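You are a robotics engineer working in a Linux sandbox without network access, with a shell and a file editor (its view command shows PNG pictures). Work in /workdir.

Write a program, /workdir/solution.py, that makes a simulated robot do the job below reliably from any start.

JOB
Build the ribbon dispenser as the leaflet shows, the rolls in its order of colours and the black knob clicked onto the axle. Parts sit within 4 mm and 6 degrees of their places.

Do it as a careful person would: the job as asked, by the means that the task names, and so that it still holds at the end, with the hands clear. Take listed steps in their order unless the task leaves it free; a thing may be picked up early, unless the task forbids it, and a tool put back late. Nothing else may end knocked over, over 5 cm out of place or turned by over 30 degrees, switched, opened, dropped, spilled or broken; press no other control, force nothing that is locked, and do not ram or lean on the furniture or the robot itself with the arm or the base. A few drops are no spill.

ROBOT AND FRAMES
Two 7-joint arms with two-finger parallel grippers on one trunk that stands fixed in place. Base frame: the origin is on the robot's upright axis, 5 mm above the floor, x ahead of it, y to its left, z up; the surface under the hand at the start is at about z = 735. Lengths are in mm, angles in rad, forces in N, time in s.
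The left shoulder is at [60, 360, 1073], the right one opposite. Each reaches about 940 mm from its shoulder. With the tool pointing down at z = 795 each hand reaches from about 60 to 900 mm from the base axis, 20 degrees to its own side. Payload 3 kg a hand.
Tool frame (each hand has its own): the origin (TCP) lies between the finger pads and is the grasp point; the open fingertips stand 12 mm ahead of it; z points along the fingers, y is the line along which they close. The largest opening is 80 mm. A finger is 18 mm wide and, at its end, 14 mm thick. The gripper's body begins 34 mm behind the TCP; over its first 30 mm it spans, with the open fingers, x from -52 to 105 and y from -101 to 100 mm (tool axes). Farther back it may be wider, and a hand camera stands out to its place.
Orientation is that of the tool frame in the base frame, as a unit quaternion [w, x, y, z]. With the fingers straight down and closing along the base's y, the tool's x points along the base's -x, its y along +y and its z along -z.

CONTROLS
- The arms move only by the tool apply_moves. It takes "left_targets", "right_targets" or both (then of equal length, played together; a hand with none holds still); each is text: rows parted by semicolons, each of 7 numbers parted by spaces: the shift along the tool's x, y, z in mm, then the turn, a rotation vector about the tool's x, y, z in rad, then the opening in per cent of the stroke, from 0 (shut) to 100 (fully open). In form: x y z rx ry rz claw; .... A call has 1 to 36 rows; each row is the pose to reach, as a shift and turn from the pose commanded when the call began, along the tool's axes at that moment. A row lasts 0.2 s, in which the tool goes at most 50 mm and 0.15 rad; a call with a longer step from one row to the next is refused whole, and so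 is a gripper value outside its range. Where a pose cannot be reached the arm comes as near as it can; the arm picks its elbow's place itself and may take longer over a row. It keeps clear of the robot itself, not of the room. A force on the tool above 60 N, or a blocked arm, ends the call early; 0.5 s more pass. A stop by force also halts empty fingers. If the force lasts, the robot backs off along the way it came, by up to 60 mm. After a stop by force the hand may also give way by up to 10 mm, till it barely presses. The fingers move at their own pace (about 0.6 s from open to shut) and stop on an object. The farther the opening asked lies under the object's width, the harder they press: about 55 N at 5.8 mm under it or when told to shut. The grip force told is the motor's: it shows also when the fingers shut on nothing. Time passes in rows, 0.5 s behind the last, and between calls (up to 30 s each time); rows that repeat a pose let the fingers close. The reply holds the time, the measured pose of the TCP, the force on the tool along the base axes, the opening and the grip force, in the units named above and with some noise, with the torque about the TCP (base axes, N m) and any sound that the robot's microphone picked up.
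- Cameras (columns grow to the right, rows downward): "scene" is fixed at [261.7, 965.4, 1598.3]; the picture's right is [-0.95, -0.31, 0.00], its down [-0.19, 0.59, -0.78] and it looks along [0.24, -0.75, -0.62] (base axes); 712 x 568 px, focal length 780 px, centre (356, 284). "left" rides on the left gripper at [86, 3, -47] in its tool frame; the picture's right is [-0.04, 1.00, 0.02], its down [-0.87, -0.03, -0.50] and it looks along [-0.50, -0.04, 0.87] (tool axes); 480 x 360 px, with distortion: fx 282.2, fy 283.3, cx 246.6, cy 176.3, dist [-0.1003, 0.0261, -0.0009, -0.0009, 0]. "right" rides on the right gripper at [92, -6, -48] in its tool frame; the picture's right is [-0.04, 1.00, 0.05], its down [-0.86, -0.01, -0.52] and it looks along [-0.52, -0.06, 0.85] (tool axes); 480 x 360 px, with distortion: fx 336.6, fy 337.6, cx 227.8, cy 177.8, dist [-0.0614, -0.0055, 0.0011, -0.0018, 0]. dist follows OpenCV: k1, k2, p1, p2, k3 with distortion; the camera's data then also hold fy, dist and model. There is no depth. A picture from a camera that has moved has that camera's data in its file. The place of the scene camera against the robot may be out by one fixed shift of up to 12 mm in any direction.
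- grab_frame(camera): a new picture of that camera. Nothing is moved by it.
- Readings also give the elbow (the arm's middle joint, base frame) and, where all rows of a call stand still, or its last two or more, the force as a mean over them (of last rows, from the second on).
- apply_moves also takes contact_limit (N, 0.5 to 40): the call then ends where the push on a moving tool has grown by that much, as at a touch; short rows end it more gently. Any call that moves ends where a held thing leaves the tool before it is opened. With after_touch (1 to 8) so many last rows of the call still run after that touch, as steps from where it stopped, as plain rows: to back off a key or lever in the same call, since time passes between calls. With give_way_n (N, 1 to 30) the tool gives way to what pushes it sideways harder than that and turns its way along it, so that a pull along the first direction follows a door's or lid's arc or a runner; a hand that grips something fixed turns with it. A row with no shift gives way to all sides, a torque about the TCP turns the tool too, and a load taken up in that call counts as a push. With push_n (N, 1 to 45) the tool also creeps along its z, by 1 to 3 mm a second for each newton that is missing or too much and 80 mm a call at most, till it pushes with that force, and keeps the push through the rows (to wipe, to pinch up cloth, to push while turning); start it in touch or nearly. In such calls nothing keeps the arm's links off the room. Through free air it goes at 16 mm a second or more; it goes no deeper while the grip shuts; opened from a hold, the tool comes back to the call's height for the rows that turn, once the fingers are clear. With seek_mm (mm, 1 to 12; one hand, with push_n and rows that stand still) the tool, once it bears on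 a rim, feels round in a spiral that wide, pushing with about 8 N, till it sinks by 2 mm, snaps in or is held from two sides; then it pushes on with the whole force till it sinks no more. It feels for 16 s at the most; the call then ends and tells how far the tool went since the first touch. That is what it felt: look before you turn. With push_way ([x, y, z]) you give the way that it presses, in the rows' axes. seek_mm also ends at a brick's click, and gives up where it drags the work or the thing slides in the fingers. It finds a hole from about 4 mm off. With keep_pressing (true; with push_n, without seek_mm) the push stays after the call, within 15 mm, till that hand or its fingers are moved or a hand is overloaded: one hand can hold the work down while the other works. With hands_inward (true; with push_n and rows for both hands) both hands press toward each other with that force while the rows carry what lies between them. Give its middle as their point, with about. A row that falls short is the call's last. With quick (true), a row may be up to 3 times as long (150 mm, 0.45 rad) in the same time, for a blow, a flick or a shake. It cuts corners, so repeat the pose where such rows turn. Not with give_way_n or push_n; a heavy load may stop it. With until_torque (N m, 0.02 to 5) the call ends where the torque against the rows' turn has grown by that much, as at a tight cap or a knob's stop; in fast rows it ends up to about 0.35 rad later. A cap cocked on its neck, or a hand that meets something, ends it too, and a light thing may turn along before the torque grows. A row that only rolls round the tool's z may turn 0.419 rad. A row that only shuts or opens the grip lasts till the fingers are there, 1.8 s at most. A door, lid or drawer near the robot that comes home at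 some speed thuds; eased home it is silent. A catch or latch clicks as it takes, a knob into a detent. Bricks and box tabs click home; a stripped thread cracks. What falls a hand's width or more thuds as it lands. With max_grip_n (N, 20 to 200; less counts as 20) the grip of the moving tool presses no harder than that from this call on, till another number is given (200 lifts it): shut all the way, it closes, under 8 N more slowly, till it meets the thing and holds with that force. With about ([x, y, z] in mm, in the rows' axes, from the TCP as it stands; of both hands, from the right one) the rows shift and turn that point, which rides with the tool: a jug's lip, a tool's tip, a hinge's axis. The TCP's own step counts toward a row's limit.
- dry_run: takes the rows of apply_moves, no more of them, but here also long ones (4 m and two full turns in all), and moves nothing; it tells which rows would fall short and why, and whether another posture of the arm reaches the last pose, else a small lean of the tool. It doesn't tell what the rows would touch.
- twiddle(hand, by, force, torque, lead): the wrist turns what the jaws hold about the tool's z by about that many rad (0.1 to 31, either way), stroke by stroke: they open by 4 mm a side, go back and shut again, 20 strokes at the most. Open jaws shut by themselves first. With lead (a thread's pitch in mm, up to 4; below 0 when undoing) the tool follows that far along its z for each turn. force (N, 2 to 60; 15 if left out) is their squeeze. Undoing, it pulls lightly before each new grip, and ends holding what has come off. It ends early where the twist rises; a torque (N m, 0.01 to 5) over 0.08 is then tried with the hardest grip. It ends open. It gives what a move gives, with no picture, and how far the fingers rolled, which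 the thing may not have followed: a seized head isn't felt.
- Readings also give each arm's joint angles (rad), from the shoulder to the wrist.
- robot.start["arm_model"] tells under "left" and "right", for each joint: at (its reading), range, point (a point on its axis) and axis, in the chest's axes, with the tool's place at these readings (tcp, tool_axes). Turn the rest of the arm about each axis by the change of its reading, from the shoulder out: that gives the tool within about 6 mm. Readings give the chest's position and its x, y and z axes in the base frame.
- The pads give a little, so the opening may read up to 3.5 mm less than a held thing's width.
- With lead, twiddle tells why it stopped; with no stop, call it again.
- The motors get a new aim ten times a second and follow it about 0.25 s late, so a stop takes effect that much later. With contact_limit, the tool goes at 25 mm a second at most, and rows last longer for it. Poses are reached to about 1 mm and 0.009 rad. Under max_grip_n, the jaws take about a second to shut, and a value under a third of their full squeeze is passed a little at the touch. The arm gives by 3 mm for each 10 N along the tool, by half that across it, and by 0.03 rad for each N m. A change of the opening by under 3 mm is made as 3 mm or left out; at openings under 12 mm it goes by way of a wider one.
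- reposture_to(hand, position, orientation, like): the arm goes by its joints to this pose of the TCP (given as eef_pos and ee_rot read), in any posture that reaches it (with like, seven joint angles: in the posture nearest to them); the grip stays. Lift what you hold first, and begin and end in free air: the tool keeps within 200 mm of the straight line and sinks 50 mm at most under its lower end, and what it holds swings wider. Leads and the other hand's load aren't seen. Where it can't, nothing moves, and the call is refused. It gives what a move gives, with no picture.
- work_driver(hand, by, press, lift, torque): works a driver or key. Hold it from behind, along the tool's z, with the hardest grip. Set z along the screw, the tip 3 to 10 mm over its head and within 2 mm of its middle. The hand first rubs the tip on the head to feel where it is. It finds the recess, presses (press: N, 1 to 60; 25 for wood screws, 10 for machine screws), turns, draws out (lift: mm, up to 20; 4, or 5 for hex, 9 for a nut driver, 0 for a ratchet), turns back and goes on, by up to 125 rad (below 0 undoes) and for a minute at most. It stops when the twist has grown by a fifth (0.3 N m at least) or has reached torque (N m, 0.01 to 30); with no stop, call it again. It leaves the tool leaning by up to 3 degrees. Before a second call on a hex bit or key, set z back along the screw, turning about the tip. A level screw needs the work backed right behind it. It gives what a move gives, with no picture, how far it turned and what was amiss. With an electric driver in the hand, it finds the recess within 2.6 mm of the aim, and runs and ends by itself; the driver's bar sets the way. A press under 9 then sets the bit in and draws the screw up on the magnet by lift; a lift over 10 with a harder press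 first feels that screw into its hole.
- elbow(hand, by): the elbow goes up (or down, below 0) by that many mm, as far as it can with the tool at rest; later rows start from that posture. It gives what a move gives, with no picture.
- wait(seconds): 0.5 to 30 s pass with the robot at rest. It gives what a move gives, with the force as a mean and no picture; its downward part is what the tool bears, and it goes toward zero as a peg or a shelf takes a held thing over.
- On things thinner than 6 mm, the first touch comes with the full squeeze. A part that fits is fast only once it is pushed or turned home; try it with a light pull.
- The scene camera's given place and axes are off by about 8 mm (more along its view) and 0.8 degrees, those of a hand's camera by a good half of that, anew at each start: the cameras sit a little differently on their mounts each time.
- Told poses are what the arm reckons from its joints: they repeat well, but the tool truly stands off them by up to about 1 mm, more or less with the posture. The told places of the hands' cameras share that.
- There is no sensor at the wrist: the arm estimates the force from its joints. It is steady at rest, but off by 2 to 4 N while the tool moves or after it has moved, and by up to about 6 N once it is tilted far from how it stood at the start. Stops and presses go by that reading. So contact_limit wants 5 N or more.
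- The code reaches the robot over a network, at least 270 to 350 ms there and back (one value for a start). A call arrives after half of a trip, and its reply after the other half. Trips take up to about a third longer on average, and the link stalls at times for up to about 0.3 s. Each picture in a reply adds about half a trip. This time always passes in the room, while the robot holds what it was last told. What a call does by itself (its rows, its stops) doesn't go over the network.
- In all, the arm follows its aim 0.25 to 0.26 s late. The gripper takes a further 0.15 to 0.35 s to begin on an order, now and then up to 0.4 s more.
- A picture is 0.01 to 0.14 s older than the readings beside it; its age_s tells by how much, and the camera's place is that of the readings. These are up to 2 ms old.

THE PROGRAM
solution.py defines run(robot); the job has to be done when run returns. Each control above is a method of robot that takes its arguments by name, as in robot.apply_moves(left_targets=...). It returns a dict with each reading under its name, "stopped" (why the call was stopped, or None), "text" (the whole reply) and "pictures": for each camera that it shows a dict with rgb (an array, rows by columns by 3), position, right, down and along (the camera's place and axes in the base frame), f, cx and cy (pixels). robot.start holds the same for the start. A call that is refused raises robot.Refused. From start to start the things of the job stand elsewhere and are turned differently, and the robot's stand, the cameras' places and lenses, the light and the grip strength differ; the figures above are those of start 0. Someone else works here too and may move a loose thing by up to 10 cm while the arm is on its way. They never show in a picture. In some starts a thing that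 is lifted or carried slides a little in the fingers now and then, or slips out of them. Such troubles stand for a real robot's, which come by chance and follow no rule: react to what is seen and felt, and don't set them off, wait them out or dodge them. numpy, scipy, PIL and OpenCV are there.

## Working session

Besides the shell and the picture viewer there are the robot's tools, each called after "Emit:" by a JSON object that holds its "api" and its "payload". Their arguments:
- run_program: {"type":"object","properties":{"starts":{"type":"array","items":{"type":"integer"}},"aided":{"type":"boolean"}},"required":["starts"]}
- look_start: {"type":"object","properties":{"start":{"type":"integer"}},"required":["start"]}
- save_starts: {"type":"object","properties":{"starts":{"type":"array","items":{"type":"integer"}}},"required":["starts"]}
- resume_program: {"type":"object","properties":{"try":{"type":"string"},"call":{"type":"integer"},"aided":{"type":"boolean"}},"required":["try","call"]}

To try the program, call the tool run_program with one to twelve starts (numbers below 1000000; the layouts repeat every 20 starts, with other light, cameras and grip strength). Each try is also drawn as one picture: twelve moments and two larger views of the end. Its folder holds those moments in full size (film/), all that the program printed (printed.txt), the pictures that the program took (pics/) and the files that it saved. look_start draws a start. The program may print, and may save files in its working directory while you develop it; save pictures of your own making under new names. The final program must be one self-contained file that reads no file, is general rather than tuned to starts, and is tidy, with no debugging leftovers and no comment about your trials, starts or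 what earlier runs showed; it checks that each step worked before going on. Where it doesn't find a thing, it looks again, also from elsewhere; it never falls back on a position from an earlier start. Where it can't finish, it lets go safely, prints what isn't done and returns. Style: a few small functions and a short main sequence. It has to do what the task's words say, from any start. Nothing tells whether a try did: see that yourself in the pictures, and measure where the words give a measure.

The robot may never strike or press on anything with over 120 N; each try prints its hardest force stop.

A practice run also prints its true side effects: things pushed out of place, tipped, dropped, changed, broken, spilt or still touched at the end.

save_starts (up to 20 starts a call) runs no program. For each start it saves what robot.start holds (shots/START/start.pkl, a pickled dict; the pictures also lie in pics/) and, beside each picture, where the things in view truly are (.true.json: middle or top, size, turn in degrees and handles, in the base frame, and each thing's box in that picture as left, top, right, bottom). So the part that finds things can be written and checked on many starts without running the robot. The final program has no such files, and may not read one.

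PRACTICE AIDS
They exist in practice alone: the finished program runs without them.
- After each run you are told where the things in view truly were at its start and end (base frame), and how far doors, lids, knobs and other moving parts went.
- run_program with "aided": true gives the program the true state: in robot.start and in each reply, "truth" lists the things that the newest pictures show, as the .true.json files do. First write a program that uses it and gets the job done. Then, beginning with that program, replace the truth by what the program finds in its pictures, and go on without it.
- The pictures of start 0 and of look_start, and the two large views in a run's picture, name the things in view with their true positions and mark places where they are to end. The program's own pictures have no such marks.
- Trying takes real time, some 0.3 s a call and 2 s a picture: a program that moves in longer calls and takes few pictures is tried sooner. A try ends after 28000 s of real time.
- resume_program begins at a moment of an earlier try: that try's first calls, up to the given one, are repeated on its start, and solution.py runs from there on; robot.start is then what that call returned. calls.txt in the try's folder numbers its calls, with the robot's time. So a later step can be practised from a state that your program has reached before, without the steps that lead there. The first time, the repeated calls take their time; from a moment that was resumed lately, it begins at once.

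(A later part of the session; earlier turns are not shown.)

```bash
cd /workdir; cat src/80_hand.py src/90_steps.py; cat dev/debug.py; cat dev/mk.sh dev/tr.sh dev/lr.sh dev/ed.py
```

```text
# ---------------------------------------------------------------- handling parts

TOUCH = 11


def hover(bench, arm, *path):
    bench.travel(arm, bench.above(shift(z=55) @ path[0]), *path)


def way_out(bench, part):
    """The shift that draws a part out of the dispenser, if it is in there."""
    depth = part.lead - shortfall(bench, part) if entered(bench, part) else 0
    return shift(*(bench.base.pose[:3, :3] @ part.way_in * -depth))


def pick(bench, part, move):
    """Look at a part once more from above, then take it and lift it."""
    arm, expected = move.arm, part.pose
    arm.opening = STROKE
    hover(bench, arm, move.start)
    views = [bench.picture(arm)]
    if part.holder:
        follow(bench, part.holder, views)
    there = follow(bench, part, views)
    tool, arm.opening = part.pose @ inv(expected) @ move.start, move.width + PLAY
    log("pick", part, gap(move.start, tool))
    if not there or max(gap(move.start, tool)) > 5:
        raise Trouble(f"the {part.name} is not where it was seen")
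    arm.go(shift(z=50) @ tool)
    arm.missed.append(tool)
    arm.go(tool, contact_limit=TOUCH)
    off_centre, out = twist(between(tool, arm.pose) * [1, 0, 1, 0, 1, 0]), way_out(bench, part) @ tool
    arm.grip(0)
    if abs(arm.width - move.width) > 4:
        raise Trouble(f"the fingers did not close on the {part.name}")
    arm.missed.pop()
    part.holder, part.offset, part.width = arm, inv(off_centre) @ move.offset, round(arm.width)
    arm.go(out, shift(z=30) @ out, stride=0.2)


def release(arm, part):
    part.pass_to(None)
    arm.grip(arm.width + PLAY)
    arm.move(shift(z=40) @ arm.aim, stride=0.3)
    arm.opening = STROKE


def side_views(bench, arm, part):
    """The other hand's pictures of the far end of a held part."""
    other, views = bench.other(arm), []
    end = max(part.corners, key=lambda c: np.linalg.norm(c - arm.pose[:3, 3]) - 0.3 * np.linalg.norm(c - other.shoulder))
    for directions in part.watched:
        with contextlib.suppress(Trouble):
            views.append(bench.look(other, 0.7 * end + 0.3 * part.pose[:3, 3], directions @ part.pose[:3, :3].T,
                                    past=[arm.hand(), *bench.besides(part)]))
    return views


def grip_holds(bench, arm, part, views):
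    """Measure how a part sits in the fingers now; true if it has not slid far."""
    if abs(arm.width - part.width) > 2.5:
        raise Trouble(f"the {part.name} has slipped in the fingers")
    if isinstance(part, Knob):  # the fingers hide too much of it
        log("grip", part, arm.width)
        return True
    before = part.pose
    in_doubt = not follow(bench, part, views) or max(gap(before, part.pose)) > 1.5
    log("grip", part, between(before, part.pose), len(views), arm.width)
    if in_doubt and len(views) == 1:
        part.pose = before
        follow(bench, part, views + side_views(bench, arm, part))
        bench.park(bench.other(arm))
        log("grip2", part, between(before, part.pose))
    return max(gap(before, part.pose)) < 4


def fetch(bench, part, path, arms):
    """Bring a part above the start of a path, held by one of the arms so that it can follow it; returns that arm."""
    if part.holder in bench.boards:
        seek(bench, part)
    for _ in range(10):
        move = part.move = plan(bench, part, path, arms)
        log("plan", part.name, move)
        arm = move.arm
        bench.park(bench.other(arm))
        if part.held:
            part.offset = move.offset
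        else:
            pick(bench, part, move)
        hover(bench, arm, path[0] @ inv(move.offset) if move.lies is None else move.end, move.end)
        if grip_holds(bench, arm, part, [bench.picture(arm)]):
            if move.lies is None:
                return arm
            lay_down(bench, arm, part, move)
    raise Trouble(f"the {part.name} could not be turned into the right grasp")


def lay_down(bench, arm, part, move):
    arm.move(shift(z=-1) @ move.end, contact_limit=TOUCH)
    release(arm, part)
    part.pose, part.stays = move.lies, (*part.stays, move.lies[:3, 3])
    seek(bench, part)


def set_aside(bench, arm, part):
    """Put a part down on a free spot by touch, tilted just as it hangs in the fingers."""
    relief, turns = bench.relief(part), [turn(Z, yaw) @ frame(part.pose[:3, :3]) for yaw in range(-90, 91, 30)]
    places = free_places(bench, part, relief.grown(15), turns, 25)
    tools = places @ inv(part.offset)
    costs = (effort(arm, relief, shift(z=8) @ tools[:, None], part.width)[:, 0] + 20 * in_the_lane(bench, part, places)
             + np.linalg.norm(tools[:, :3, 3] - MIDDLE, axis=1) / 100 - 4 * tools[:, :3, 1] @ arm.pose[:3, 1])
    tool = tools[cheapest(costs, part)]
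    bench.park(bench.other(arm))
    hover(bench, arm, tool)
    arm.move(shift(z=-10) @ tool, contact_limit=TOUCH)
    release(arm, part)


def nudge(bench, part):
    """Push a part along the ground with the shut fingers, to where they can get round it."""
    costs, arms, paths = zip(*pushes(bench, part), (np.inf, None, None))
    choice, = cheapest(np.array(costs), part)
    arm, (start, *_, end) = arms[choice], paths[choice]
    log("nudge", part, start[:3, 3], end[:3, 3])
    bench.park(bench.other(arm))
    arm.opening = 0
    hover(bench, arm, start, end)
    arm.go(start, contact_limit=TOUCH)
    arm.move(end, stride=0.1, contact_limit=TOUCH)
    arm.move(bench.above(arm.aim), stride=0.3)
    arm.opening, part.pose = STROKE, end @ inv(start) @ part.pose
    seek(bench, part)


def withdraw(bench, arm):
    """Lift a hand out from among the things; it keeps only what it is known to hold."""
    if bench.load(arm) and arm.width < 2.5:
        bench.load(arm).pass_to(None)
    if bench.load(arm):
        arm.move(way_out(bench, bench.load(arm)) @ arm.aim, stride=0.2)
    else:
        arm.grip(arm.width + 8)
    arm.move(bench.above(arm.aim), stride=0.3)
    if not bench.load(arm):
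        arm.opening = STROKE


# ---------------------------------------------------------------- the leaflet's steps

AXLE_SHORT = 15.0
TRIES = 7
HARDEST_SQUEEZE = 52


def line_up(bench, part, arms, short=0):
    """Fetch a part and hold it just before its way in, measured against the base; returns the arm."""
    for _ in range(3):
        path = [at_seat(bench, part, off) for off in np.linspace(part.lead, short, 2 + int(part.lead / 20))]
        arm, before = fetch(bench, part, path, arms), bench.base.pose
        arm.go(at_seat(bench, part, part.lead + 3) @ inv(part.offset), contact_limit=TOUCH)
        views = [bench.picture(arm)]
        if part.snug or support(bench.base, views, bench.things) < 0.5:
            views += side_views(bench, arm, part)
        there = follow(bench, bench.base, views)
        log("sight", bench.base, between(before, bench.base.pose))
        if not there or max(gap(before, bench.base.pose)) > 6:
            raise Trouble("the base is not where it was seen")
        if len(views) == 1 or grip_holds(bench, arm, part, views):
            return arm
    raise Trouble(f"the {part.name} keeps sliding in the fingers")


def steer(bench, arm, part, steps):
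    """Take a held part gently through poses given against its seat, making up for the sag at its leading end."""
    tip = carry(part.offset, part.way_in * (part.shape.corners @ part.way_in).max())
    sag = (carry(arm.aim, tip) - carry(arm.pose, tip)) @ bench.base.pose[:3, :3] * (part.way_in == 0)
    seat = at_seat(bench, part, 0) @ shift(*sag)
    arm.move(*[seat @ step @ inv(part.offset) for step in steps], stride=0.07, contact_limit=TOUCH)


def feed(bench, arm, part, steps):
    """Steer a part through the steps; where it bears on a rim, try again a little to each side."""
    for aside in part.asides:
        steer(bench, arm, part, [aside @ steps[0]])
        log("   at", between(at_seat(bench, part, 0), part.pose))
        steer(bench, arm, part, [aside @ step for step in steps])
        before = bench.base.pose
        follow(bench, bench.base, [bench.picture(each) for each in bench.arms if gap(each.aim, each.home)[0] > 5])
        log("in", between(at_seat(bench, part, 0), part.pose), bench.base, between(before, bench.base.pose))
        if shortfall(bench, part) + steps[-1][:3, 3] @ part.way_in < 5.5:
            return
        arm.move(shift(*(bench.base.pose[:3, :3] @ part.way_in * -10)) @ arm.aim, stride=0.1)
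    raise Trouble(f"the {part.name} did not go in")


def confirm(bench, part):
    inspect(bench, part)
    if not part.done:
        raise Trouble(f"the {part.name} is not home")


def set_out(bench, base):
    """Stand the base with its lettering toward the robot, where both hands can work on it."""
    site = building_site(bench)
    arm = fetch(bench, base, [site], bench.arms)
    arm.move(shift(z=-2) @ site @ inv(base.offset), contact_limit=TOUCH)
    release(arm, base)
    seek(bench, base)
    if max(gap(site, base.pose)) > 12:
        raise Trouble("the base does not stand where it was put")
    base.done = True


def put_in(bench, part):
    """Lower a cheek into its slot, a roll into its pocket or the rail onto the pins."""
    arm = line_up(bench, part, bench.arms)
    feed(bench, arm, part, part.entry)
    release(arm, part)
    confirm(bench, part)


def make_way(bench, part):
    """Lay a part elsewhere because it is in the lane of the axle."""
    set_aside(bench, fetch(bench, part, [shift(z=40) @ part.pose], bench.arms), part)
    part.stays = (part.pose[:3, 3],)
    seek(bench, part)


def thread(bench, axle):
    """Push the axle through the cheeks and rolls while the left camera watches the base."""
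    if not entered(bench, axle) or shortfall(bench, axle) > AXLE_SHORT + 4:
        arm, base = line_up(bench, axle, [bench.right], AXLE_SHORT), bench.base
        bench.look(bench.left, carry(base.pose, (-70, 0, 20)), [base.pose[:3, 0] - Z])
        for start, end in ((axle.lead, axle.lead - 25), (32, AXLE_SHORT)):
            feed(bench, arm, axle, [shift(start), shift(end)])
        release(arm, axle)
    with backing(bench, bench.right, axle):
        follow(bench, bench.base, [bench.picture(arm) for arm in bench.arms])
    confirm(bench, axle)


@contextlib.contextmanager
def backing(bench, arm, part):
    """Push the axle or the knob lightly home with the tip of the shut fingers, and stay behind it meanwhile."""
    rear = turn(Z, heading(part.way_in)) @ shift((part.shape.corners @ part.way_in).min())
    stances = np.array([rear @ aimed(0, lean) @ shift(9, 0, -10) for lean in (-30, -25, -20)])
    path = np.array([at_seat(bench, part, short) for short in (shortfall(bench, part) + 12, -1)])
    costs = effort(arm, bench.relief(part), (path @ stances[:, None])[:, :, None], 0).max((1, 2))
    start, end = path @ stances[cheapest(costs + np.arange(len(stances)), part)]
    arm.opening = 0
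    hover(bench, arm, start, end)
    arm.go(start, contact_limit=TOUCH)
    arm.move(end, stride=0.07, contact_limit=TOUCH)
    log("backed", costs)
    part.holder, part.offset = bench.base, part.seat
    yield
    arm.go(start, shift(z=50) @ start, stride=0.3)
    arm.opening = STROKE


def squeeze(bench, knob, snaps):
    """Move the hands toward each other along the axle, step by step, until the knob has snapped on."""
    left, right = bench.arms
    way, starts = bench.base.pose[:3, 0], (left.aim, right.aim)

    def advance(distance):
        goal = shift(*(-distance * way)) @ starts[1]
        whole = left.send([shift(*(distance * way)) @ starts[0]] * 2, **right.rows([goal] * 2))
        right.read(left.reply)
        right.aim = goal if whole else right.pose
        log("   squeeze", distance, left.reply["left_wrist_force"], left.reply["right_wrist_force"], between(at_seat(bench, knob, 0), knob.pose), left.snaps)
        return whole and abs(left.reply["left_wrist_force"] @ way) < HARDEST_SQUEEZE

    for distance in np.arange(1.5, 20, 1.5):
        if left.snaps > snaps or not advance(distance):
            break
    knob.needs_snap = left.snaps == snaps
    advance(0)


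def click_on(bench, knob):
    """Press the knob onto the axle's tip while the right hand holds against the axle's head."""
    axle, = [thing for thing in bench.things if isinstance(thing, Axle)]
    if knob.held or not entered(bench, knob):
        arm = line_up(bench, knob, [bench.left], 2)
        with backing(bench, bench.right, axle):
            snaps = arm.snaps
            feed(bench, arm, knob, knob.entry)
            squeeze(bench, knob, snaps)
            release(arm, knob)
    elif knob.needs_snap:
        with backing(bench, bench.right, axle), backing(bench, bench.left, knob):
            squeeze(bench, knob, bench.left.snaps)
    confirm(bench, knob)


STEPS = {Base: set_out, Cheek: put_in, Roll: put_in, Axle: thread, Knob: click_on, Rail: put_in}


def recover(bench, part, thorough):
    """After a step has failed: get the hands clear and find out anew how things lie.

    A thorough recovery also puts the part down, looks over the whole table and rules out the last move.
    """
    for arm in bench.arms:
        withdraw(bench, arm)
    if part.held and (thorough or abs(part.holder.width - part.width) > 2.5):
        set_aside(bench, part.holder, part)
    find_again(bench, bench.base)
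    if thorough:
        take_stock(bench)
        if part.move:
            part.move.arm.missed.append(part.move.end)
    if part is not bench.base:
        find_again(bench, part)
    if not part.holder and np.isinf(hindrance(bench, bench.relief(part), part, part.pose)):
        nudge(bench, part)


def next_step(bench, part, *later):
    """The step for the first of the missing parts, unless a later part has to make way for it."""
    for other in later if isinstance(part, Axle) and not part.held else ():
        if not other.stays and in_the_lane(bench, other, other.pose[None]):
            return make_way, other
    return STEPS[type(part)], part


def build(bench, parts):
    """Do the first step that is not yet done, until all are; after one that failed, look first how things lie."""
    failures, failed = collections.Counter(), None
    while missing := [part for part in parts if not part.done]:
        step, part = next_step(bench, *missing)
        try:
            if failed:
                recover(bench, failed, thorough=failures[failed] % 2 == 0)
            else:
                bench.park(*bench.arms)
                checkpoint(bench)
                step(bench, part)
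                bench.left.missed, bench.right.missed = [], []
            failed = None
        except (Trouble, bench.robot.Refused) as trouble:
            log("TROUBLE", trouble)
            failed = failed or part
            if isinstance(trouble, NoWay):
                bench.left.missed, bench.right.missed, failed.move = [], [], None
            failures[failed] += 1
            if failures[failed] == TRIES:
                raise


def stand_clear(bench):
    """Put down whatever the hands still hold and take them home."""
    for arm in bench.arms:
        with contextlib.suppress(Trouble, bench.robot.Refused):
            withdraw(bench, arm)
            if bench.load(arm):
                set_aside(bench, arm, bench.load(arm))
            bench.park(arm)


def persist(step, bench):
    for _ in range(2):
        with contextlib.suppress(Trouble, bench.robot.Refused):
            return step(bench)
        log("TROUBLE in survey")
    return step(bench)


def run(robot):
    bench, parts = Bench(robot), []
    try:
        parts = bench.parts = persist(survey, bench)
        build(bench, [bench.base, *parts])
        print("The ribbon dispenser is built.")
    except (Trouble, robot.Refused) as trouble:
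        missing = ", ".join(part.name for part in parts if not part.done) or "all parts"
        print(f"Not finished, as {trouble}. Not in place: {missing}.")
    stand_clear(bench)


# ================= development hooks
import pickle, time, os, sys, json
np.set_printoptions(precision=2, suppress=True, linewidth=250)
DBG = dict(calls=0, truth=[], n=0, shots=[], bench=None, clock=0)
def desc(a, T):
    yaw = heading(T[:3, 1]) - 90; l = turn(Z, -yaw) @ T
    return f"{a.side[0]}({T[0,3]:.0f},{T[1,3]:.0f},{T[2,3]:.0f} y{yaw:.0f} l{np.degrees(np.arctan2(l[2,0],-l[0,0])):.0f} d{np.linalg.norm(a.wrist(T)[0]-a.shoulder):.0f} r{a.wrist(T)[2]:.0f})"
def fmt(v):
    if isinstance(v, Move): return f"w{v.width} {desc(v.arm,v.start)}>{desc(v.arm,v.end)}" + (" via" if v.lies is not None else "")
    if isinstance(v, Body): return f"{v.name} s{v.support:.2f}" + (f" e{truth_error(v)}" if DBG["truth"] and isinstance(v, Part) else "")
    if isinstance(v, np.ndarray) and v.shape == (6,): return str(np.r_[v[:3], np.degrees(v[3:])].round(1))
    if isinstance(v, (float, np.floating)): return "%.2f" % v
    if isinstance(v, tuple): return "(" + " ".join(map(fmt, v)) + ")"
    return str(v)
def log(*a):
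    if isinstance(a[-1], list) and isinstance(a[-1][0], View):
        b, views, a = a[1], a[-1], a[:-1]
        if a[0] == "find": a += (b.score, b.pose[:3, 3].round(1), b.pose[:3, 0])
        if a[0] != "find" or not a[2] or a[3] not in (230, 300): overlay(a[0] + " " + b.name, [b], [v for v in views if v.shows(b.pose[:3, 3])] or views, DBG["bench"].things)
    with open("log.txt", "a") as f: f.write(f"[{DBG['calls']} {DBG['clock']:.0f}s] " + " ".join(map(fmt, a)) + "\n")
class Spy:
    def __init__(self, robot): self.r = robot; self.start = robot.start; self.Refused = robot.Refused
    def __getattr__(self, name):
        f = getattr(self.r, name)
        def call(**k):
            DBG["calls"] += 1
            try: r = f(**k)
            except self.Refused as e: log("   REFUSED", name, str(e)[:150]); raise
            DBG["clock"] = r.get("clock", DBG["clock"])
            if name == "grab_frame":
                DBG["truth"] = r.get("truth", []); b = DBG["bench"]
                DBG["shots"].append((DBG["calls"], k["camera"], [(a.pose, a.width) for a in b.arms], DBG["truth"], state(b) if hasattr(b, "parts") else None))
            elif name == "dry_run":
                if "every row" not in r["text"]: log("   dry:", r["text"][:260].replace("\n", " "))
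            else:
                if DBG["bench"].right.room(r.get("right_elbow", [0, 0, 0])) < 160: log("   ELBOW", name, DBG["bench"].right.room(r["right_elbow"]), r["right_elbow"], r["right_eef_pos"], r["right_joint angles"][:3])
                extra = [l for l in r["text"].split("\n") if not l.startswith(("left_", "right_", "clock", "chest", "left joints", "right joints"))]
                if r["stopped"] or "reach" in r["text"] or any(w in r["text"].lower() for w in ("leant", "click", "thud", "heard", "microphone")) or "push_n" in k: log("   move:", {x: y for x, y in k.items() if "targets" not in x and x != "push_way"}, " | ".join(extra).replace("the commanded pose now lies on the row's line, as far along as the tool got", "").replace("the force on the tool changed by as much as was asked", "touch").replace("the commanded pose is now the measured one", "=measured")[:420], *[s[0] + str(np.r_[r[s + "_wrist_force"], r[s + "_ft_torque"]]) + str(np.round(r[s + "_eef_pos"])) for s in ("left", "right") if s + "_targets" in k or "push_n" in k])
            return r
        return call
_init = Bench.__init__
def _binit(self, robot): _init(self, Spy(robot)); DBG["bench"] = self
Bench.__init__ = _binit
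def truth_error(p):
    ts = [t for t in DBG["truth"] if p.name.split()[-1] in t["name"]]
    c = p.corners; own = (p.shape.corners.max(0) + p.shape.corners.min(0)) / 2
    return min((carry(p.pose, own) - t["centre"] for t in ts), key=np.linalg.norm).round(1) if ts else None
def overlay(tag, bodies, views, others):
    ims = []
    for v in views[:4]:
        im = cv2.resize(np.uint8(np.clip(v.image[..., ::-1] * 190, 0, 255)), None, fx=1.6, fy=1.6, interpolation=cv2.INTER_CUBIC)
        for b in bodies:
            P, _, m, w = sight(b, v, {*bodies, *others} - {b}, 2)
            if len(P):
                for p, e, w1 in zip(v.project(P), m, w): cv2.circle(im, tuple((((p + .5) * 1.6 - .5) * 8).astype(int)), 5, (255, 0, 0) if w1 < .3 else (0, 255, 0) if abs(e) < .8 else (0, 0, 255), -1, cv2.LINE_AA, 3)
        ims.append(im[::-1, ::-1])
    if len(ims) == 3: ims.append(ims[0] * 0)
    DBG["n"] += 1
    if ims: cv2.imwrite(f"f{DBG['calls']:03d}_{tag.replace(' ','_')}.jpg", np.vstack([np.hstack(ims[i:i + 2]) for i in range(0, len(ims), 2)]), [cv2.IMWRITE_JPEG_QUALITY, 80])
_follow = follow
def follow(bench, body, views):
    r = _follow(bench, body, views)
    if isinstance(body, Part): overlay("follow " + body.name, [body], views, bench.things)
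    return r
TRIES = 5
def state(bench):
    parts = bench.parts
    def who(h): return None if h is None else bench.boards.index(h) if h in bench.boards else getattr(h, "side", "base")
    return dict(table=bench.table, scale=parts[0].lead / type(parts[0]).lead, order=[list(HUES).index(p.name.split()[0]) for p in parts[2:8]], rev=True, walls=[a.wall for a in bench.arms],
              flags=[(p.done, p.needs_snap) for p in [bench.base, *parts]], known=[p in bench.things for p in parts],
              arms=[(a.aim, a.opening, a.camera.error, a.camera.grey, a.camera.mount) for a in bench.arms],
              things=[(t.offset, who(t.holder), getattr(t, "width", 0)) for t in [bench.base, bench.leaflet, *bench.boards, *parts]])
def checkpoint(bench):
    bench.robot.wait(seconds=0.5)
    DBG.setdefault("ck", {})[DBG["calls"]] = state(bench); log("checkpoint")

def restore(bench, st):
    s = st["scale"]; bench.table = st["table"]
    for a, (aim, op, err, grey, mount) in zip(bench.arms, st["arms"]): a.aim, a.opening, a.camera.error, a.camera.grey, a.camera.mount = aim, op, err, grey, mount
    bench.base, bench.leaflet, bench.boards = Base(s), Fixture("leaflet", leaflet_shape(), X), [Fixture("board", roll_board_shape().scaled(s), X), Fixture("board", parts_board_shape().scaled(s), X)]
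    bench.scale = s
    parts = [Cheek(s, -1), Cheek(s, 1), *[Roll(s, c, 5 - i if st.get("rev") else i) for i, c in enumerate(st["order"])], Axle(s), Knob(s), Rail(s)]
    bench.things = [bench.base, bench.leaflet, *bench.boards, *parts]
    for t, (off, who, w) in zip(bench.things, st["things"]): t.offset, t.holder, t.width = off, bench.boards[who] if isinstance(who, int) else who and getattr(bench, who), w
    for p, f in zip([bench.base, *parts], st.get("flags", ())): p.done, p.needs_snap = f
    for a, o in zip(bench.arms, st.get("walls", ())): a.wall = o
    for p, k in zip(parts, st.get("known", ())):
        if not k: bench.things.remove(p)
    return parts

_run0 = run
def run(robot):
    try: _run0(robot)
    except Exception:
        import traceback; log("CRASH", traceback.format_exc()[-700:]); print("CRASH", traceback.format_exc()[-200:])
    pickle.dump((DBG.get("ck"), DBG["shots"]), open("ck.pkl", "wb")); log("cpu", time.process_time())
#!/bin/bash
cd /workdir; cat src/*.py dev/debug.py "$@" > solution.py; python3 dev/undef.py
#!/bin/bash
for d in /workdir/runs/$1_start*; do echo "== $(basename $d) $(grep -c '\] in ' $d/log.txt) feeds; snap $(grep 'heard: snap' $d/log.txt | sed 's/.*snap *//' | cut -c1-22| tr '\n' ' ') $(grep felt $d/log.txt | cut -d' ' -f3-)"; grep -E "TROUBLE|REFUSED|CRASH|leant|thud|nudge|left the tool|passed its" $d/log.txt | cut -c1-${2:-150}; done
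#!/bin/bash
# lr.sh run from to [width]
awk -v a=$2 -v b=$3 '{n=substr($1,2)+0} /^\[/&&n>=a&&n<=b' /workdir/runs/$1/log.txt | sed 's/the force on the tool changed.*/touch/; s/stopped in row//; s/hand would fall short//' | cut -c1-${4:-200}

def sub(p,a,b,c=1):
    p=__import__('glob').glob(f'/workdir/src/{p}*')[0] if '/' not in p else p
    s=open(p).read(); assert s.count(a)>=1,(p,a); open(p,'w').write(s.replace(a,b) if c==0 else s.replace(a,b,c))
def cut(p,a,b,new):
    p=__import__('glob').glob(f'/workdir/src/{p}*')[0] if '/' not in p else p
    s=open(p).read(); i=s.index(a); j=s.index(b,i+1) if b else len(s); open(p,'w').write(s[:i]+new+s[j:])
```

```bash
cd /workdir; grep -E "\] in |   at |TROUBLE|plan|left the tool|sight|grip" runs/026_start18/log.txt | cut -c1-170 | head -120
```

```text
[114 258s] plan base w59 r(689,-108,756 y-195 l-0 d600 r98)>r(640,-80,756 y-265 l-0 d567 r24)
[125 280s] grip base s0.80 e[-0.2  0.4  1.1] [ 0.2  0.  -0.   0.3 -0.1 -0.5] 1 58.90
[149 326s] plan left cheek w10 r(817,-476,795 y-5 l-15 d636 r-40)>r(632,3,798 y5 l-15 d553 r-79)
[160 350s] grip left cheek s0.92 e[-1.1  0.5  1.1] [-0.  0. -0.  0. -0. -0.] 1 9.90
[165 360s] sight base s0.91 e[-1.3  0.5  0.3] [-0.5 -0.5 -0.   0.  -0.   0.1]
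[165 360s] grip left cheek s0.92 e[-1.3 -0.2 -0.5] [-0.   0.   0.1 -0.   0.  -0. ] 2 9.90
[166 366s]    at [-0.4  0.7 25.4 -5.9  0.   0.7]
[170 373s] in [ 0.3 -0.4  0.9 -0.1  0.  -0.1] base s0.92 e[-1.   0.9  0.3] [-0.3  1.3 -0.   0.  -0.  -0.3]
[192 415s] plan right cheek w10 r(824,-397,795 y-5 l-15 d634 r-48)>r(649,-165,798 y5 l-15 d492 r-62)
[203 437s] grip right cheek s0.91 e[-2.   0.   1.2] [-0.   0.1  0.   0.  -0.  -0. ] 1 9.90
[208 447s] sight base s0.95 e[-0.7  0.2  0.3] [ 0.7 -0.4 -0.   0.  -0.  -0. ]
[208 447s] grip right cheek s0.91 e[-2.1  0.   1. ] [-0.   0.2  0.   0.  -0.  -0. ] 2 9.90
[209 453s]    at [ 1.3  1.7 25.5 -5.7 -0.  -0.6]
[213 460s] in [ 0.1 -0.8  1.1  0.2  0.2  0. ] base s0.95 e[-0.8 -0.2  0.3] [-1.6  1.  -0.   0.   0.   0.3]
[235 501s] plan blue roll w49 l(794,176,771 y-91 l-25 d665 r-50)>l(648,-144,774 y-85 l-25 d644 r-17)
[246 528s] grip blue roll s1.02 e[-0.4  1.4  0.6] [ 0.   0.1 -0.1  0.  -0.  -0. ] 1 48.10
[251 536s] sight base s0.92 e[-0.2  0.4  0.3] [-0.8  0.4  0.   0.   0.  -0.1]
[251 536s] grip blue roll s0.87 e[0.1 1.1 0.7] [-0.  0. -0. -0.  0.  0.] 2 48.10
[252 541s]    at [ 0.3 -0.  30.1  0.  -0.   0.2]
[255 544s] in [0.2 0.5 1.  0.1 0.  0.3] base s0.95 e[-0.1  0.7  0.3] [-0.3  0.1 -0.   0.   0.   0. ]
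[278 590s] plan red roll w49 l(680,203,771 y-91 l-10 d554 r-39)>l(646,-118,774 y-85 l-10 d653 r-6)
[288 614s] grip red roll s1.04 e[-0.8 -0.1  1.1] [-0.1  0.1 -0.1 -0.   0.  -0. ] 1 48.10
[290 618s] sight base s0.93 e[0.1 0.4 0.3] [-0.8  0.4 -0.   0.   0.  -0.1]
[291 621s]    at [ 0.3 -0.4 29.8 -0.1  0.  -0.2]
[293 624s] in [ 0.1  0.2  0.9 -0.   0.1 -0.2] base s0.81 e[0.2 0.5 0.3] [-0.1  0.1  0.   0.   0.   0. ]
[315 665s] plan yellow roll w49 l(793,124,770 y-91 l-0 d689 r-28)>l(643,-92,774 y-85 l0 d657 r-2)
[325 689s] grip yellow roll s1.11 e[-0.1 -0.1 -0.2] [-0. -0. -0.  0.  0. -0.] 1 48.00
[331 700s] sight base s0.96 e[-0.3 -0.   0.3] [-0.2  0.3 -0.   0.   0.  -0.1]
[331 700s] grip yellow roll s1.01 e[ 0.2  0.3 -0.2] [-0. -0. -0.  0.  0. -0.] 2 48.00
[332 704s]    at [-0.2  0.1 29.7  0.3  0.   0. ]
[335 707s] in [ 0.3  0.1  0.4  0.2  0.  -0. ] base s0.93 e[-0.3  0.1  0.3] [-0.1  0.  -0.   0.   0.   0.1]
[358 752s] plan orange roll w49 l(794,227,768 y-91 l-17 d660 r-48)>l(641,-66,771 y-85 l-17 d608 r-15)
[368 777s] grip orange roll s1.01 e[0.2 1.  0.5] [-0.  -0.   0.1  0.   0.  -0. ] 1 48.30
[374 788s] sight base s0.91 e[-0.9 -0.4  0.3] [ 0.5 -0.2  0.  -0.   0.   0. ]
[374 788s] grip orange roll s0.90 e[ 0.1  0.1 -0.2] [ 0.  0. -0. -0.  0. -0.] 2 48.30
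[375 792s]    at [-0.   0.7 29.7  0.1  0.1 -0.3]
[378 796s] in [ 0.3  0.5  1.1  0.2 -0.  -0.3] base s0.92 e[-1.  -0.4  0.3] [-0.  -0.1 -0.   0.   0.   0. ]
[400 839s] plan green roll w49 l(680,151,768 y-91 l-0 d574 r-27)>l(639,-41,771 y-85 l0 d623 r-5)
[410 863s] grip green roll s1.17 e[-0.2 -0.5  0.5] [-0.   0.1 -0.1  0.   0.  -0. ] 1 48.10
[412 867s] sight base s0.86 e[-0.6  0.3  0.3] [-0.4  0.1 -0.   0.  -0.  -0.3]
[413 870s]    at [-0.3  0.8 30.3  0.2 -0.2 -0. ]
[415 873s] in [ 0.2 -0.3  0.7  0.1 -0.2 -0.4] base s0.91 e[0.3 0.1 0.3] [ 0.2  0.9 -0.   0.  -0.   0.4]
[437 914s] plan purple roll w49 l(681,254,768 y-91 l16 d562 r-25)>l(636,-16,771 y-85 l17 d647 r1)
[446 939s]    move: {} stopped in row 11 (left hand): the held thing left the tool; =measured l[ 2.2  -0.8   0.1   0.12  0.1   0.07][637. -17. 862.]
[447 939s] TROUBLE the purple roll has slipped in the fingers
[493 1024s] plan purple roll w49 l(601,-98,770 y-174 l17 d595 r-77)>l(636,-16,771 y-85 l17 d647 r1)
[504 1047s] grip purple roll s1.22 e[ 0.2  0.8 -0.2] [ 0. -0.  0.  0. -0.  0.] 1 48.10
[510 1058s] sight base s0.91 e[-0.5 -0.3  0.3] [-0.3  0.3 -0.  -0.   0.  -0. ]
[510 1058s] grip purple roll s1.18 e[-0.1 -0.   0.4] [-0. -0.  0.  0. -0. -0.] 2 48.10
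[511 1062s]    at [ 0.1  0.4 30.2 -0.1 -0.2 -0.2]
[514 1066s] in [ 0.4 -0.2  0.4 -0.1 -0.2 -0.2] base s0.96 e[-0.3 -0.1  0.3] [-0.1  0.2 -0.   0.   0.  -0. ]
[536 1110s] plan axle w22 r(708,-537,752 y85 l-25 d618 r71)>r(652,-191,769 y-265 l-25 d531 r54)
[546 1130s] grip axle s0.10 e[-0.9 -0.1 -0.6] [ 0. -0. -0. -0. -0.  0.] 1 20.60
[556 1157s] grip2 axle s0.93 e[ 0.3 -0.1  0.5] [-0.   0.2  0.1  0.   0.  -0.1]
[565 1175s] sight base s0.83 e[-0.3 -0.2  0.3] [-0.   0.7  0.  -0.   0.  -0. ]
[565 1175s] grip axle s0.83 e[-0.3 -0.6  0.4] [-0.1 -0.5 -0.2  0.  -0.1  0.2] 3 20.60
[569 1185s]    at [203.1  -0.6  -0.5  -0.2   0.1   0.1]
[572 1188s] in [178.4   0.2  -0.1  -0.2   0.1   0.2] base s0.91 e[-0.6 -0.   0.3] [-0.2 -0.3  0.  -0.  -0.  -0.1]
[575 1203s]    at [31.5  0.7 -0.2 -0.2  0.1  0.2]
[578 1205s] in [15.   0.4 -0.9  0.  -0.2  0.3] base s0.90 e[-0.7  0.2  0.3] [-0.3 -0.1  0.  -0.  -0.  -0. ]
[611 1269s] plan knob w22 r(810,-368,753 y-103 l48 d668 r-117)>r(764,4,746 y-30 l-25 d680 r-121) via
[623 1298s] grip knob s0.90 e[-0.7 -0.2 -0. ] 20.60
[638 1326s] plan knob w22 l(764,4,747 y-30 l-25 d646 r40)>l(632,27,772 y-85 l-25 d545 r-29)
[650 1349s] grip knob s0.89 e[-0.2  1.3  1.1] 20.20
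[655 1359s] sight base s0.92 e[-1.1  0.7  0.3] [-0.8 -0.1 -0.  -0.  -0.  -0.1]
[655 1359s] grip knob s0.89 e[-0.5  1.2  0.4] 20.20
[660 1372s]    at [-21.5   0.6  -0.    0.1   0.    0.1]
[663 1374s] in [-2.2  0.7 -0.   0.1  0.3  0.2] base s0.78 e[-0.7 -1.   0.3] [-0.2  0.4  0.  -0.   0.   0. ]
[691 1422s] plan rail w21 r(602,-414,751 y-264 l2 d445 r56)>r(642,-75,820 y-265 l0 d562 r24)
[701 1442s] grip rail s0.58 e[  1.9 -28.7   0.3] [29.3 -0.4 -4.5 -0.3  0.1 -0.1] 1 20.60
[708 1459s] grip2 rail s0.86 e[-0.2  0.6  4.6] [-0.1  0.1 -0.4 -0.  -0.5  0. ]
[714 1469s] sight base s0.90 e[-0.8  0.9  0.3] [-0.3 -0.1 -0.  -0.   0.   0.1]
[714 1469s] grip rail s0.88 e[0.5 0.3 4.4] [-0.1  0.1 -0.  -0.  -0.5  0.2] 2 20.60
[715 1473s]    at [-0.1 -0.3 19.2 -0.1  0.   0.1]
[718 1476s] in [-0.1  0.7  5.   0.  -0.4 -0.1] base s0.86 e[-0.8  1.   0.3] [-0.1  0.1 -0.   0.   0.   0. ]
[720 1481s]    at [-0.5  2.3 19.4 -0.   0.4 -0.1]
[723 1484s] in [-0.   1.7  5.  -0.1 -0.  -0. ] base s0.88 e[-0.8  1.   0.3] [ 0.  0. -0.  0.  0. -0.]
[725 1489s]    at [ 1.4 -1.9 19.6  0.3  0.3 -0. ]
[728 1492s] in [ 1.7  0.   5.   0.2  0.1 -0.1] base s0.86 e[-0.6  1.2  0.3] [-0.2  0.2 -0.  -0.   0.   0.1]
[730 1497s]    at [-1.3 -1.1 19.6  0.2  0.3 -0.1]
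[733 1499s] in [-2.3 -0.  16.   0.2  0.1 -0. ] base s0.88 e[-0.7  1.   0.3] [ 0.2 -0.1 -0.  -0.   0.  -0.1]
[735 1504s]    at [ 0.4 -2.7 19.5 -0.3  0.3  0. ]
[738 1507s] in [-0.2  0.2  4.9 -0.3  0.3  0.1] base s0.84 e[-0.7  1.1  0.3] [-0.1  0.  -0.  -0.   0.  -0. ]
[740 1512s]    at [-1.5  0.6 20.   0.1 -0.1  0.2]
[743 1515s] in [-1.4  1.7 10.   0.1 -0.5  0.1] base s0.83 e[-0.8  1.   0.3] [ 0.1 -0.1 -0.   0.   0.   0. ]
[745 1520s]    at [ 1.4  0.9 19.5  0.1  0.2  0.1]
[748 1522s] in [1.5 1.3 4.5 0.1 0.8 0.1] base s0.85 e[-0.7  1.   0.3] [-0.   0.1 -0.   0.   0.  -0. ]
```

```bash
cd /workdir; dev/lr.sh 026_start14 350 400 190; ls runs/026_start14 | grep -E "f3[5-9]"
```

```text
[356 771s]    follow board s0.96 0.86 [ 0.   0.3 -0.  -0.   0.   0.1]
[356 771s] find blue roll s1.05 e[ 0.1 -0.6  0.2] True 25 0.42 [819.1 257.4 775.2] [ 0.12  0.99 -0.01]
[356 771s] plan blue roll w50 l(819,257,779 y-97 l-18 d687 r-56)>l(704,-18,783 y-104 l-17 d652 r-42)
[360 784s]    follow blue roll s1.11 e[-0.2 -0.4  0.2] 1.01 [ 0.2  0.3  0.   0.  -0.  -0.3]
[360 784s] pick blue roll s1.11 e[-0.2 -0.4  0.2] (0.31 0.20)
[367 798s]    follow blue roll s1.00 e[-0.  -0.4  0.2] 0.79 [12.3 -0.  -7.7  0.  29.2 -0.2]
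[367 798s] grip blue roll s1.00 e[-0.  -0.4  0.2] [-0.   0.  -0.1  0.  -0.  -0. ] 1 48.90
[369 802s]    follow base s0.52 e[-0.3 -0.2  0.3] 0 [154.5   9.2   0.1   0.   -0.   -5.3]
[369 802s] sight base s0.52 e[-0.2 -0.2  0.3] [ 0.  0.  0. -0.  0. -0.]
[369 802s] TROUBLE the base is not where it was seen
[383 827s] find base s0.88 e[-0.3 -0.2  0.5] True 25 0.41 [700.4 -30.2 742.7] [-0.25 -0.97  0.  ]
[387 839s] checkpoint
[387 839s] plan blue roll w49 l(755,365,932 y-0 l-0 d611 r45)>l(704,-18,783 y-105 l-17 d652 r-42)
[390 845s]    follow blue roll s1.00 e[-0.3 -0.5  0.5] 0.74 [12.   0.  -7.1  0.1 29.   0.1]
[390 845s] grip blue roll s1.00 e[-0.3 -0.5  0.5] [-0.  0. -0.  0. -0.  0.] 1 48.90
[392 849s]    follow base s0.62 e[-0.1 -0.3  0.5] 0 [-38.7  31.4   0.   -0.    0.   16.2]
[392 849s] sight base s0.62 e[-0.1 -0.3  0.5] [ 0.   0.2 -0.   0.  -0.  -0. ]
[393 852s]    at [ 0.4 -0.  30.3  0.  -0.2  0.3]
[395 855s]    follow base s0.86 e[-0.2 -1.2  0.5] 0.67 [ 0.  -0.8  0.  -0.  -0.   0.1]
[395 855s] in [-1.3 -0.   0.6  0.  -0.2  0.2] base s0.86 e[-0.2 -1.2  0.5] [-0.  -0.2  0.  -0.   0.   0. ]
f356_find_blue_roll.jpg
f360_follow_blue_roll.jpg
f367_follow_blue_roll.jpg
f369_follow_base.jpg
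f383_find_base.jpg
f390_follow_blue_roll.jpg
f392_follow_base.jpg
f395_follow_base.jpg
```

```bash
cd /workdir; dev/lr.sh 026_start18 685 775 230; ls runs/026_start18 | grep -E "f7"
```

```text
[691 1422s]    follow board s0.94 0.84 [ 0.2 -0.1 -0.  -0.  -0.   0.1]
[691 1422s] find rail s0.99 e[-0.4  0.3  0.7] True 25 0.65 [ 602.6 -413.7  747.7] [ 0.09 -1.    0.03]
[691 1422s] plan rail w21 r(602,-414,751 y-264 l2 d445 r56)>r(642,-75,820 y-265 l0 d562 r24)
[694 1429s]    follow rail s0.96 e[-0.6  0.2  0.7] 0.86 [ 0.1 -0.2  0.  -0.   0.   0. ]
[694 1429s] pick rail s0.96 e[-0.6  0.2  0.7] (0.26 0.01)
[701 1442s]    follow rail s0.58 e[-0.2  0.5  5. ] 0.83 [29.3 -0.4 -4.5 -0.3  0.1 -0.1]
[701 1442s] grip rail s0.58 e[  1.9 -28.7   0.3] [29.3 -0.4 -4.5 -0.3  0.1 -0.1] 1 20.60
[705 1449s]    follow rail s0.86 e[-0.2  0.6  4.6] 0.85 [-0.7 -0.1 -4.3  0.  -0.  -0.1]
[708 1459s] grip2 rail s0.86 e[-0.2  0.6  4.6] [-0.1  0.1 -0.4 -0.  -0.5  0. ]
[714 1469s]    follow base s0.90 e[-0.8  0.9  0.3] 0.79 [-0.3 -0.1 -0.   0.  -0.   0.1]
[714 1469s] sight base s0.90 e[-0.8  0.9  0.3] [-0.3 -0.1 -0.  -0.   0.   0.1]
[714 1469s]    follow rail s0.88 e[0.5 0.3 4.4] 0.81 [-2.3 -0.  -2.7  0.   0.3 -0.1]
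[714 1469s] grip rail s0.88 e[0.5 0.3 4.4] [-0.1  0.1 -0.  -0.  -0.5  0.2] 2 20.60
[715 1473s]    at [-0.1 -0.3 19.2 -0.1  0.   0.1]
[716 1476s]    move: {'contact_limit': 11}  9 (right hand): touch;  r[-1.   -3.1   0.7   0.08 -0.09  0.13][643. -74. 825.]
[718 1476s]    follow base s0.86 e[-0.8  1.   0.3] 0.76 [-0.1  0.1 -0.  -0.  -0.   0. ]
[718 1476s] in [-0.1  0.7  5.   0.  -0.4 -0.1] base s0.86 e[-0.8  1.   0.3] [-0.1  0.1 -0.   0.   0.   0. ]
[720 1481s]    at [-0.5  2.3 19.4 -0.   0.4 -0.1]
[721 1484s]    move: {'contact_limit': 11}  9 (right hand): touch;  r[-1.7  -2.3   0.3   0.1  -0.09  0.04][644. -74. 825.]
[723 1484s]    follow base s0.88 e[-0.8  1.   0.3] 0.79 [ 0.  0.  0.  0.  0. -0.]
[723 1484s] in [-0.   1.7  5.  -0.1 -0.  -0. ] base s0.88 e[-0.8  1.   0.3] [ 0.  0. -0.  0.  0. -0.]
[725 1489s]    at [ 1.4 -1.9 19.6  0.3  0.3 -0. ]
[726 1492s]    move: {'contact_limit': 11}  9 (right hand): touch;  r[ 0.3  -0.9   2.2  -0.06  0.15  0.04][642. -76. 825.]
[728 1492s]    follow base s0.86 e[-0.6  1.2  0.3] 0.75 [-0.2  0.2  0.   0.   0.   0.1]
[728 1492s] in [ 1.7  0.   5.   0.2  0.1 -0.1] base s0.86 e[-0.6  1.2  0.3] [-0.2  0.2 -0.  -0.   0.   0.1]
[730 1497s]    at [-1.3 -1.1 19.6  0.2  0.3 -0.1]
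[731 1499s]    move: {'contact_limit': 11}  6 (right hand): touch;  r[-0.2  -3.1   0.9   0.28 -0.02  0.04][642. -72. 836.]
[733 1499s]    follow base s0.88 e[-0.7  1.   0.3] 0.78 [ 0.2 -0.1 -0.   0.   0.  -0.1]
[733 1499s] in [-2.3 -0.  16.   0.2  0.1 -0. ] base s0.88 e[-0.7  1.   0.3] [ 0.2 -0.1 -0.  -0.   0.  -0.1]
[735 1504s]    at [ 0.4 -2.7 19.5 -0.3  0.3  0. ]
[736 1507s]    move: {'contact_limit': 11}  9 (right hand): touch;  r[-2.8   0.2   0.2  -0.19 -0.19  0.08][642. -74. 825.]
[738 1507s]    follow base s0.84 e[-0.7  1.1  0.3] 0.66 [-4.2 -0.  -0.   0.  -0.   0. ]
[738 1507s] in [-0.2  0.2  4.9 -0.3  0.3  0.1] base s0.84 e[-0.7  1.1  0.3] [-0.1  0.  -0.  -0.   0.  -0. ]
[740 1512s]    at [-1.5  0.6 20.   0.1 -0.1  0.2]
[741 1515s]    move: {'contact_limit': 11}  8 (right hand): touch;  r[-2.   -0.9   0.5  -0.01 -0.11  0.2 ][643. -73. 830.]
[743 1515s]    follow base s0.83 e[-0.8  1.   0.3] 0.74 [ 0.1 -0.1 -0.  -0.   0.   0. ]
[743 1515s] in [-1.4  1.7 10.   0.1 -0.5  0.1] base s0.83 e[-0.8  1.   0.3] [ 0.1 -0.1 -0.   0.   0.   0. ]
[745 1520s]    at [ 1.4  0.9 19.5  0.1  0.2  0.1]
[748 1522s]    follow base s0.85 e[-0.7  1.   0.3] 0.75 [-0.   0.1 -0.  -0.   0.  -0. ]
[748 1522s] in [1.5 1.3 4.5 0.1 0.8 0.1] base s0.85 e[-0.7  1.   0.3] [-0.   0.1 -0.   0.   0.  -0. ]
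[759 1545s]    follow base s0.93 e[-0.7  0.2  0.3] 0.83 [ 0.9 -0.1  0.  -0.  -0.  -0. ]
[759 1545s] check rail s0.36 e[-0.6 -0.1 -0.3] 0.93 [-0.   0.3  0.5  0.3 -0.1 -0.1] [1.08, 0.98, 0.98, 0.96, 0.87, 0.3, 0.21, 0.26]
[765 1557s] cpu 263.59
f701_follow_rail.jpg
f705_follow_rail.jpg
f714_follow_base.jpg
f714_follow_rail.jpg
f718_follow_base.jpg
f723_follow_base.jpg
f728_follow_base.jpg
f733_follow_base.jpg
f738_follow_base.jpg
f743_follow_base.jpg
f748_follow_base.jpg
f759_check_rail.jpg
f759_follow_base.jpg
```

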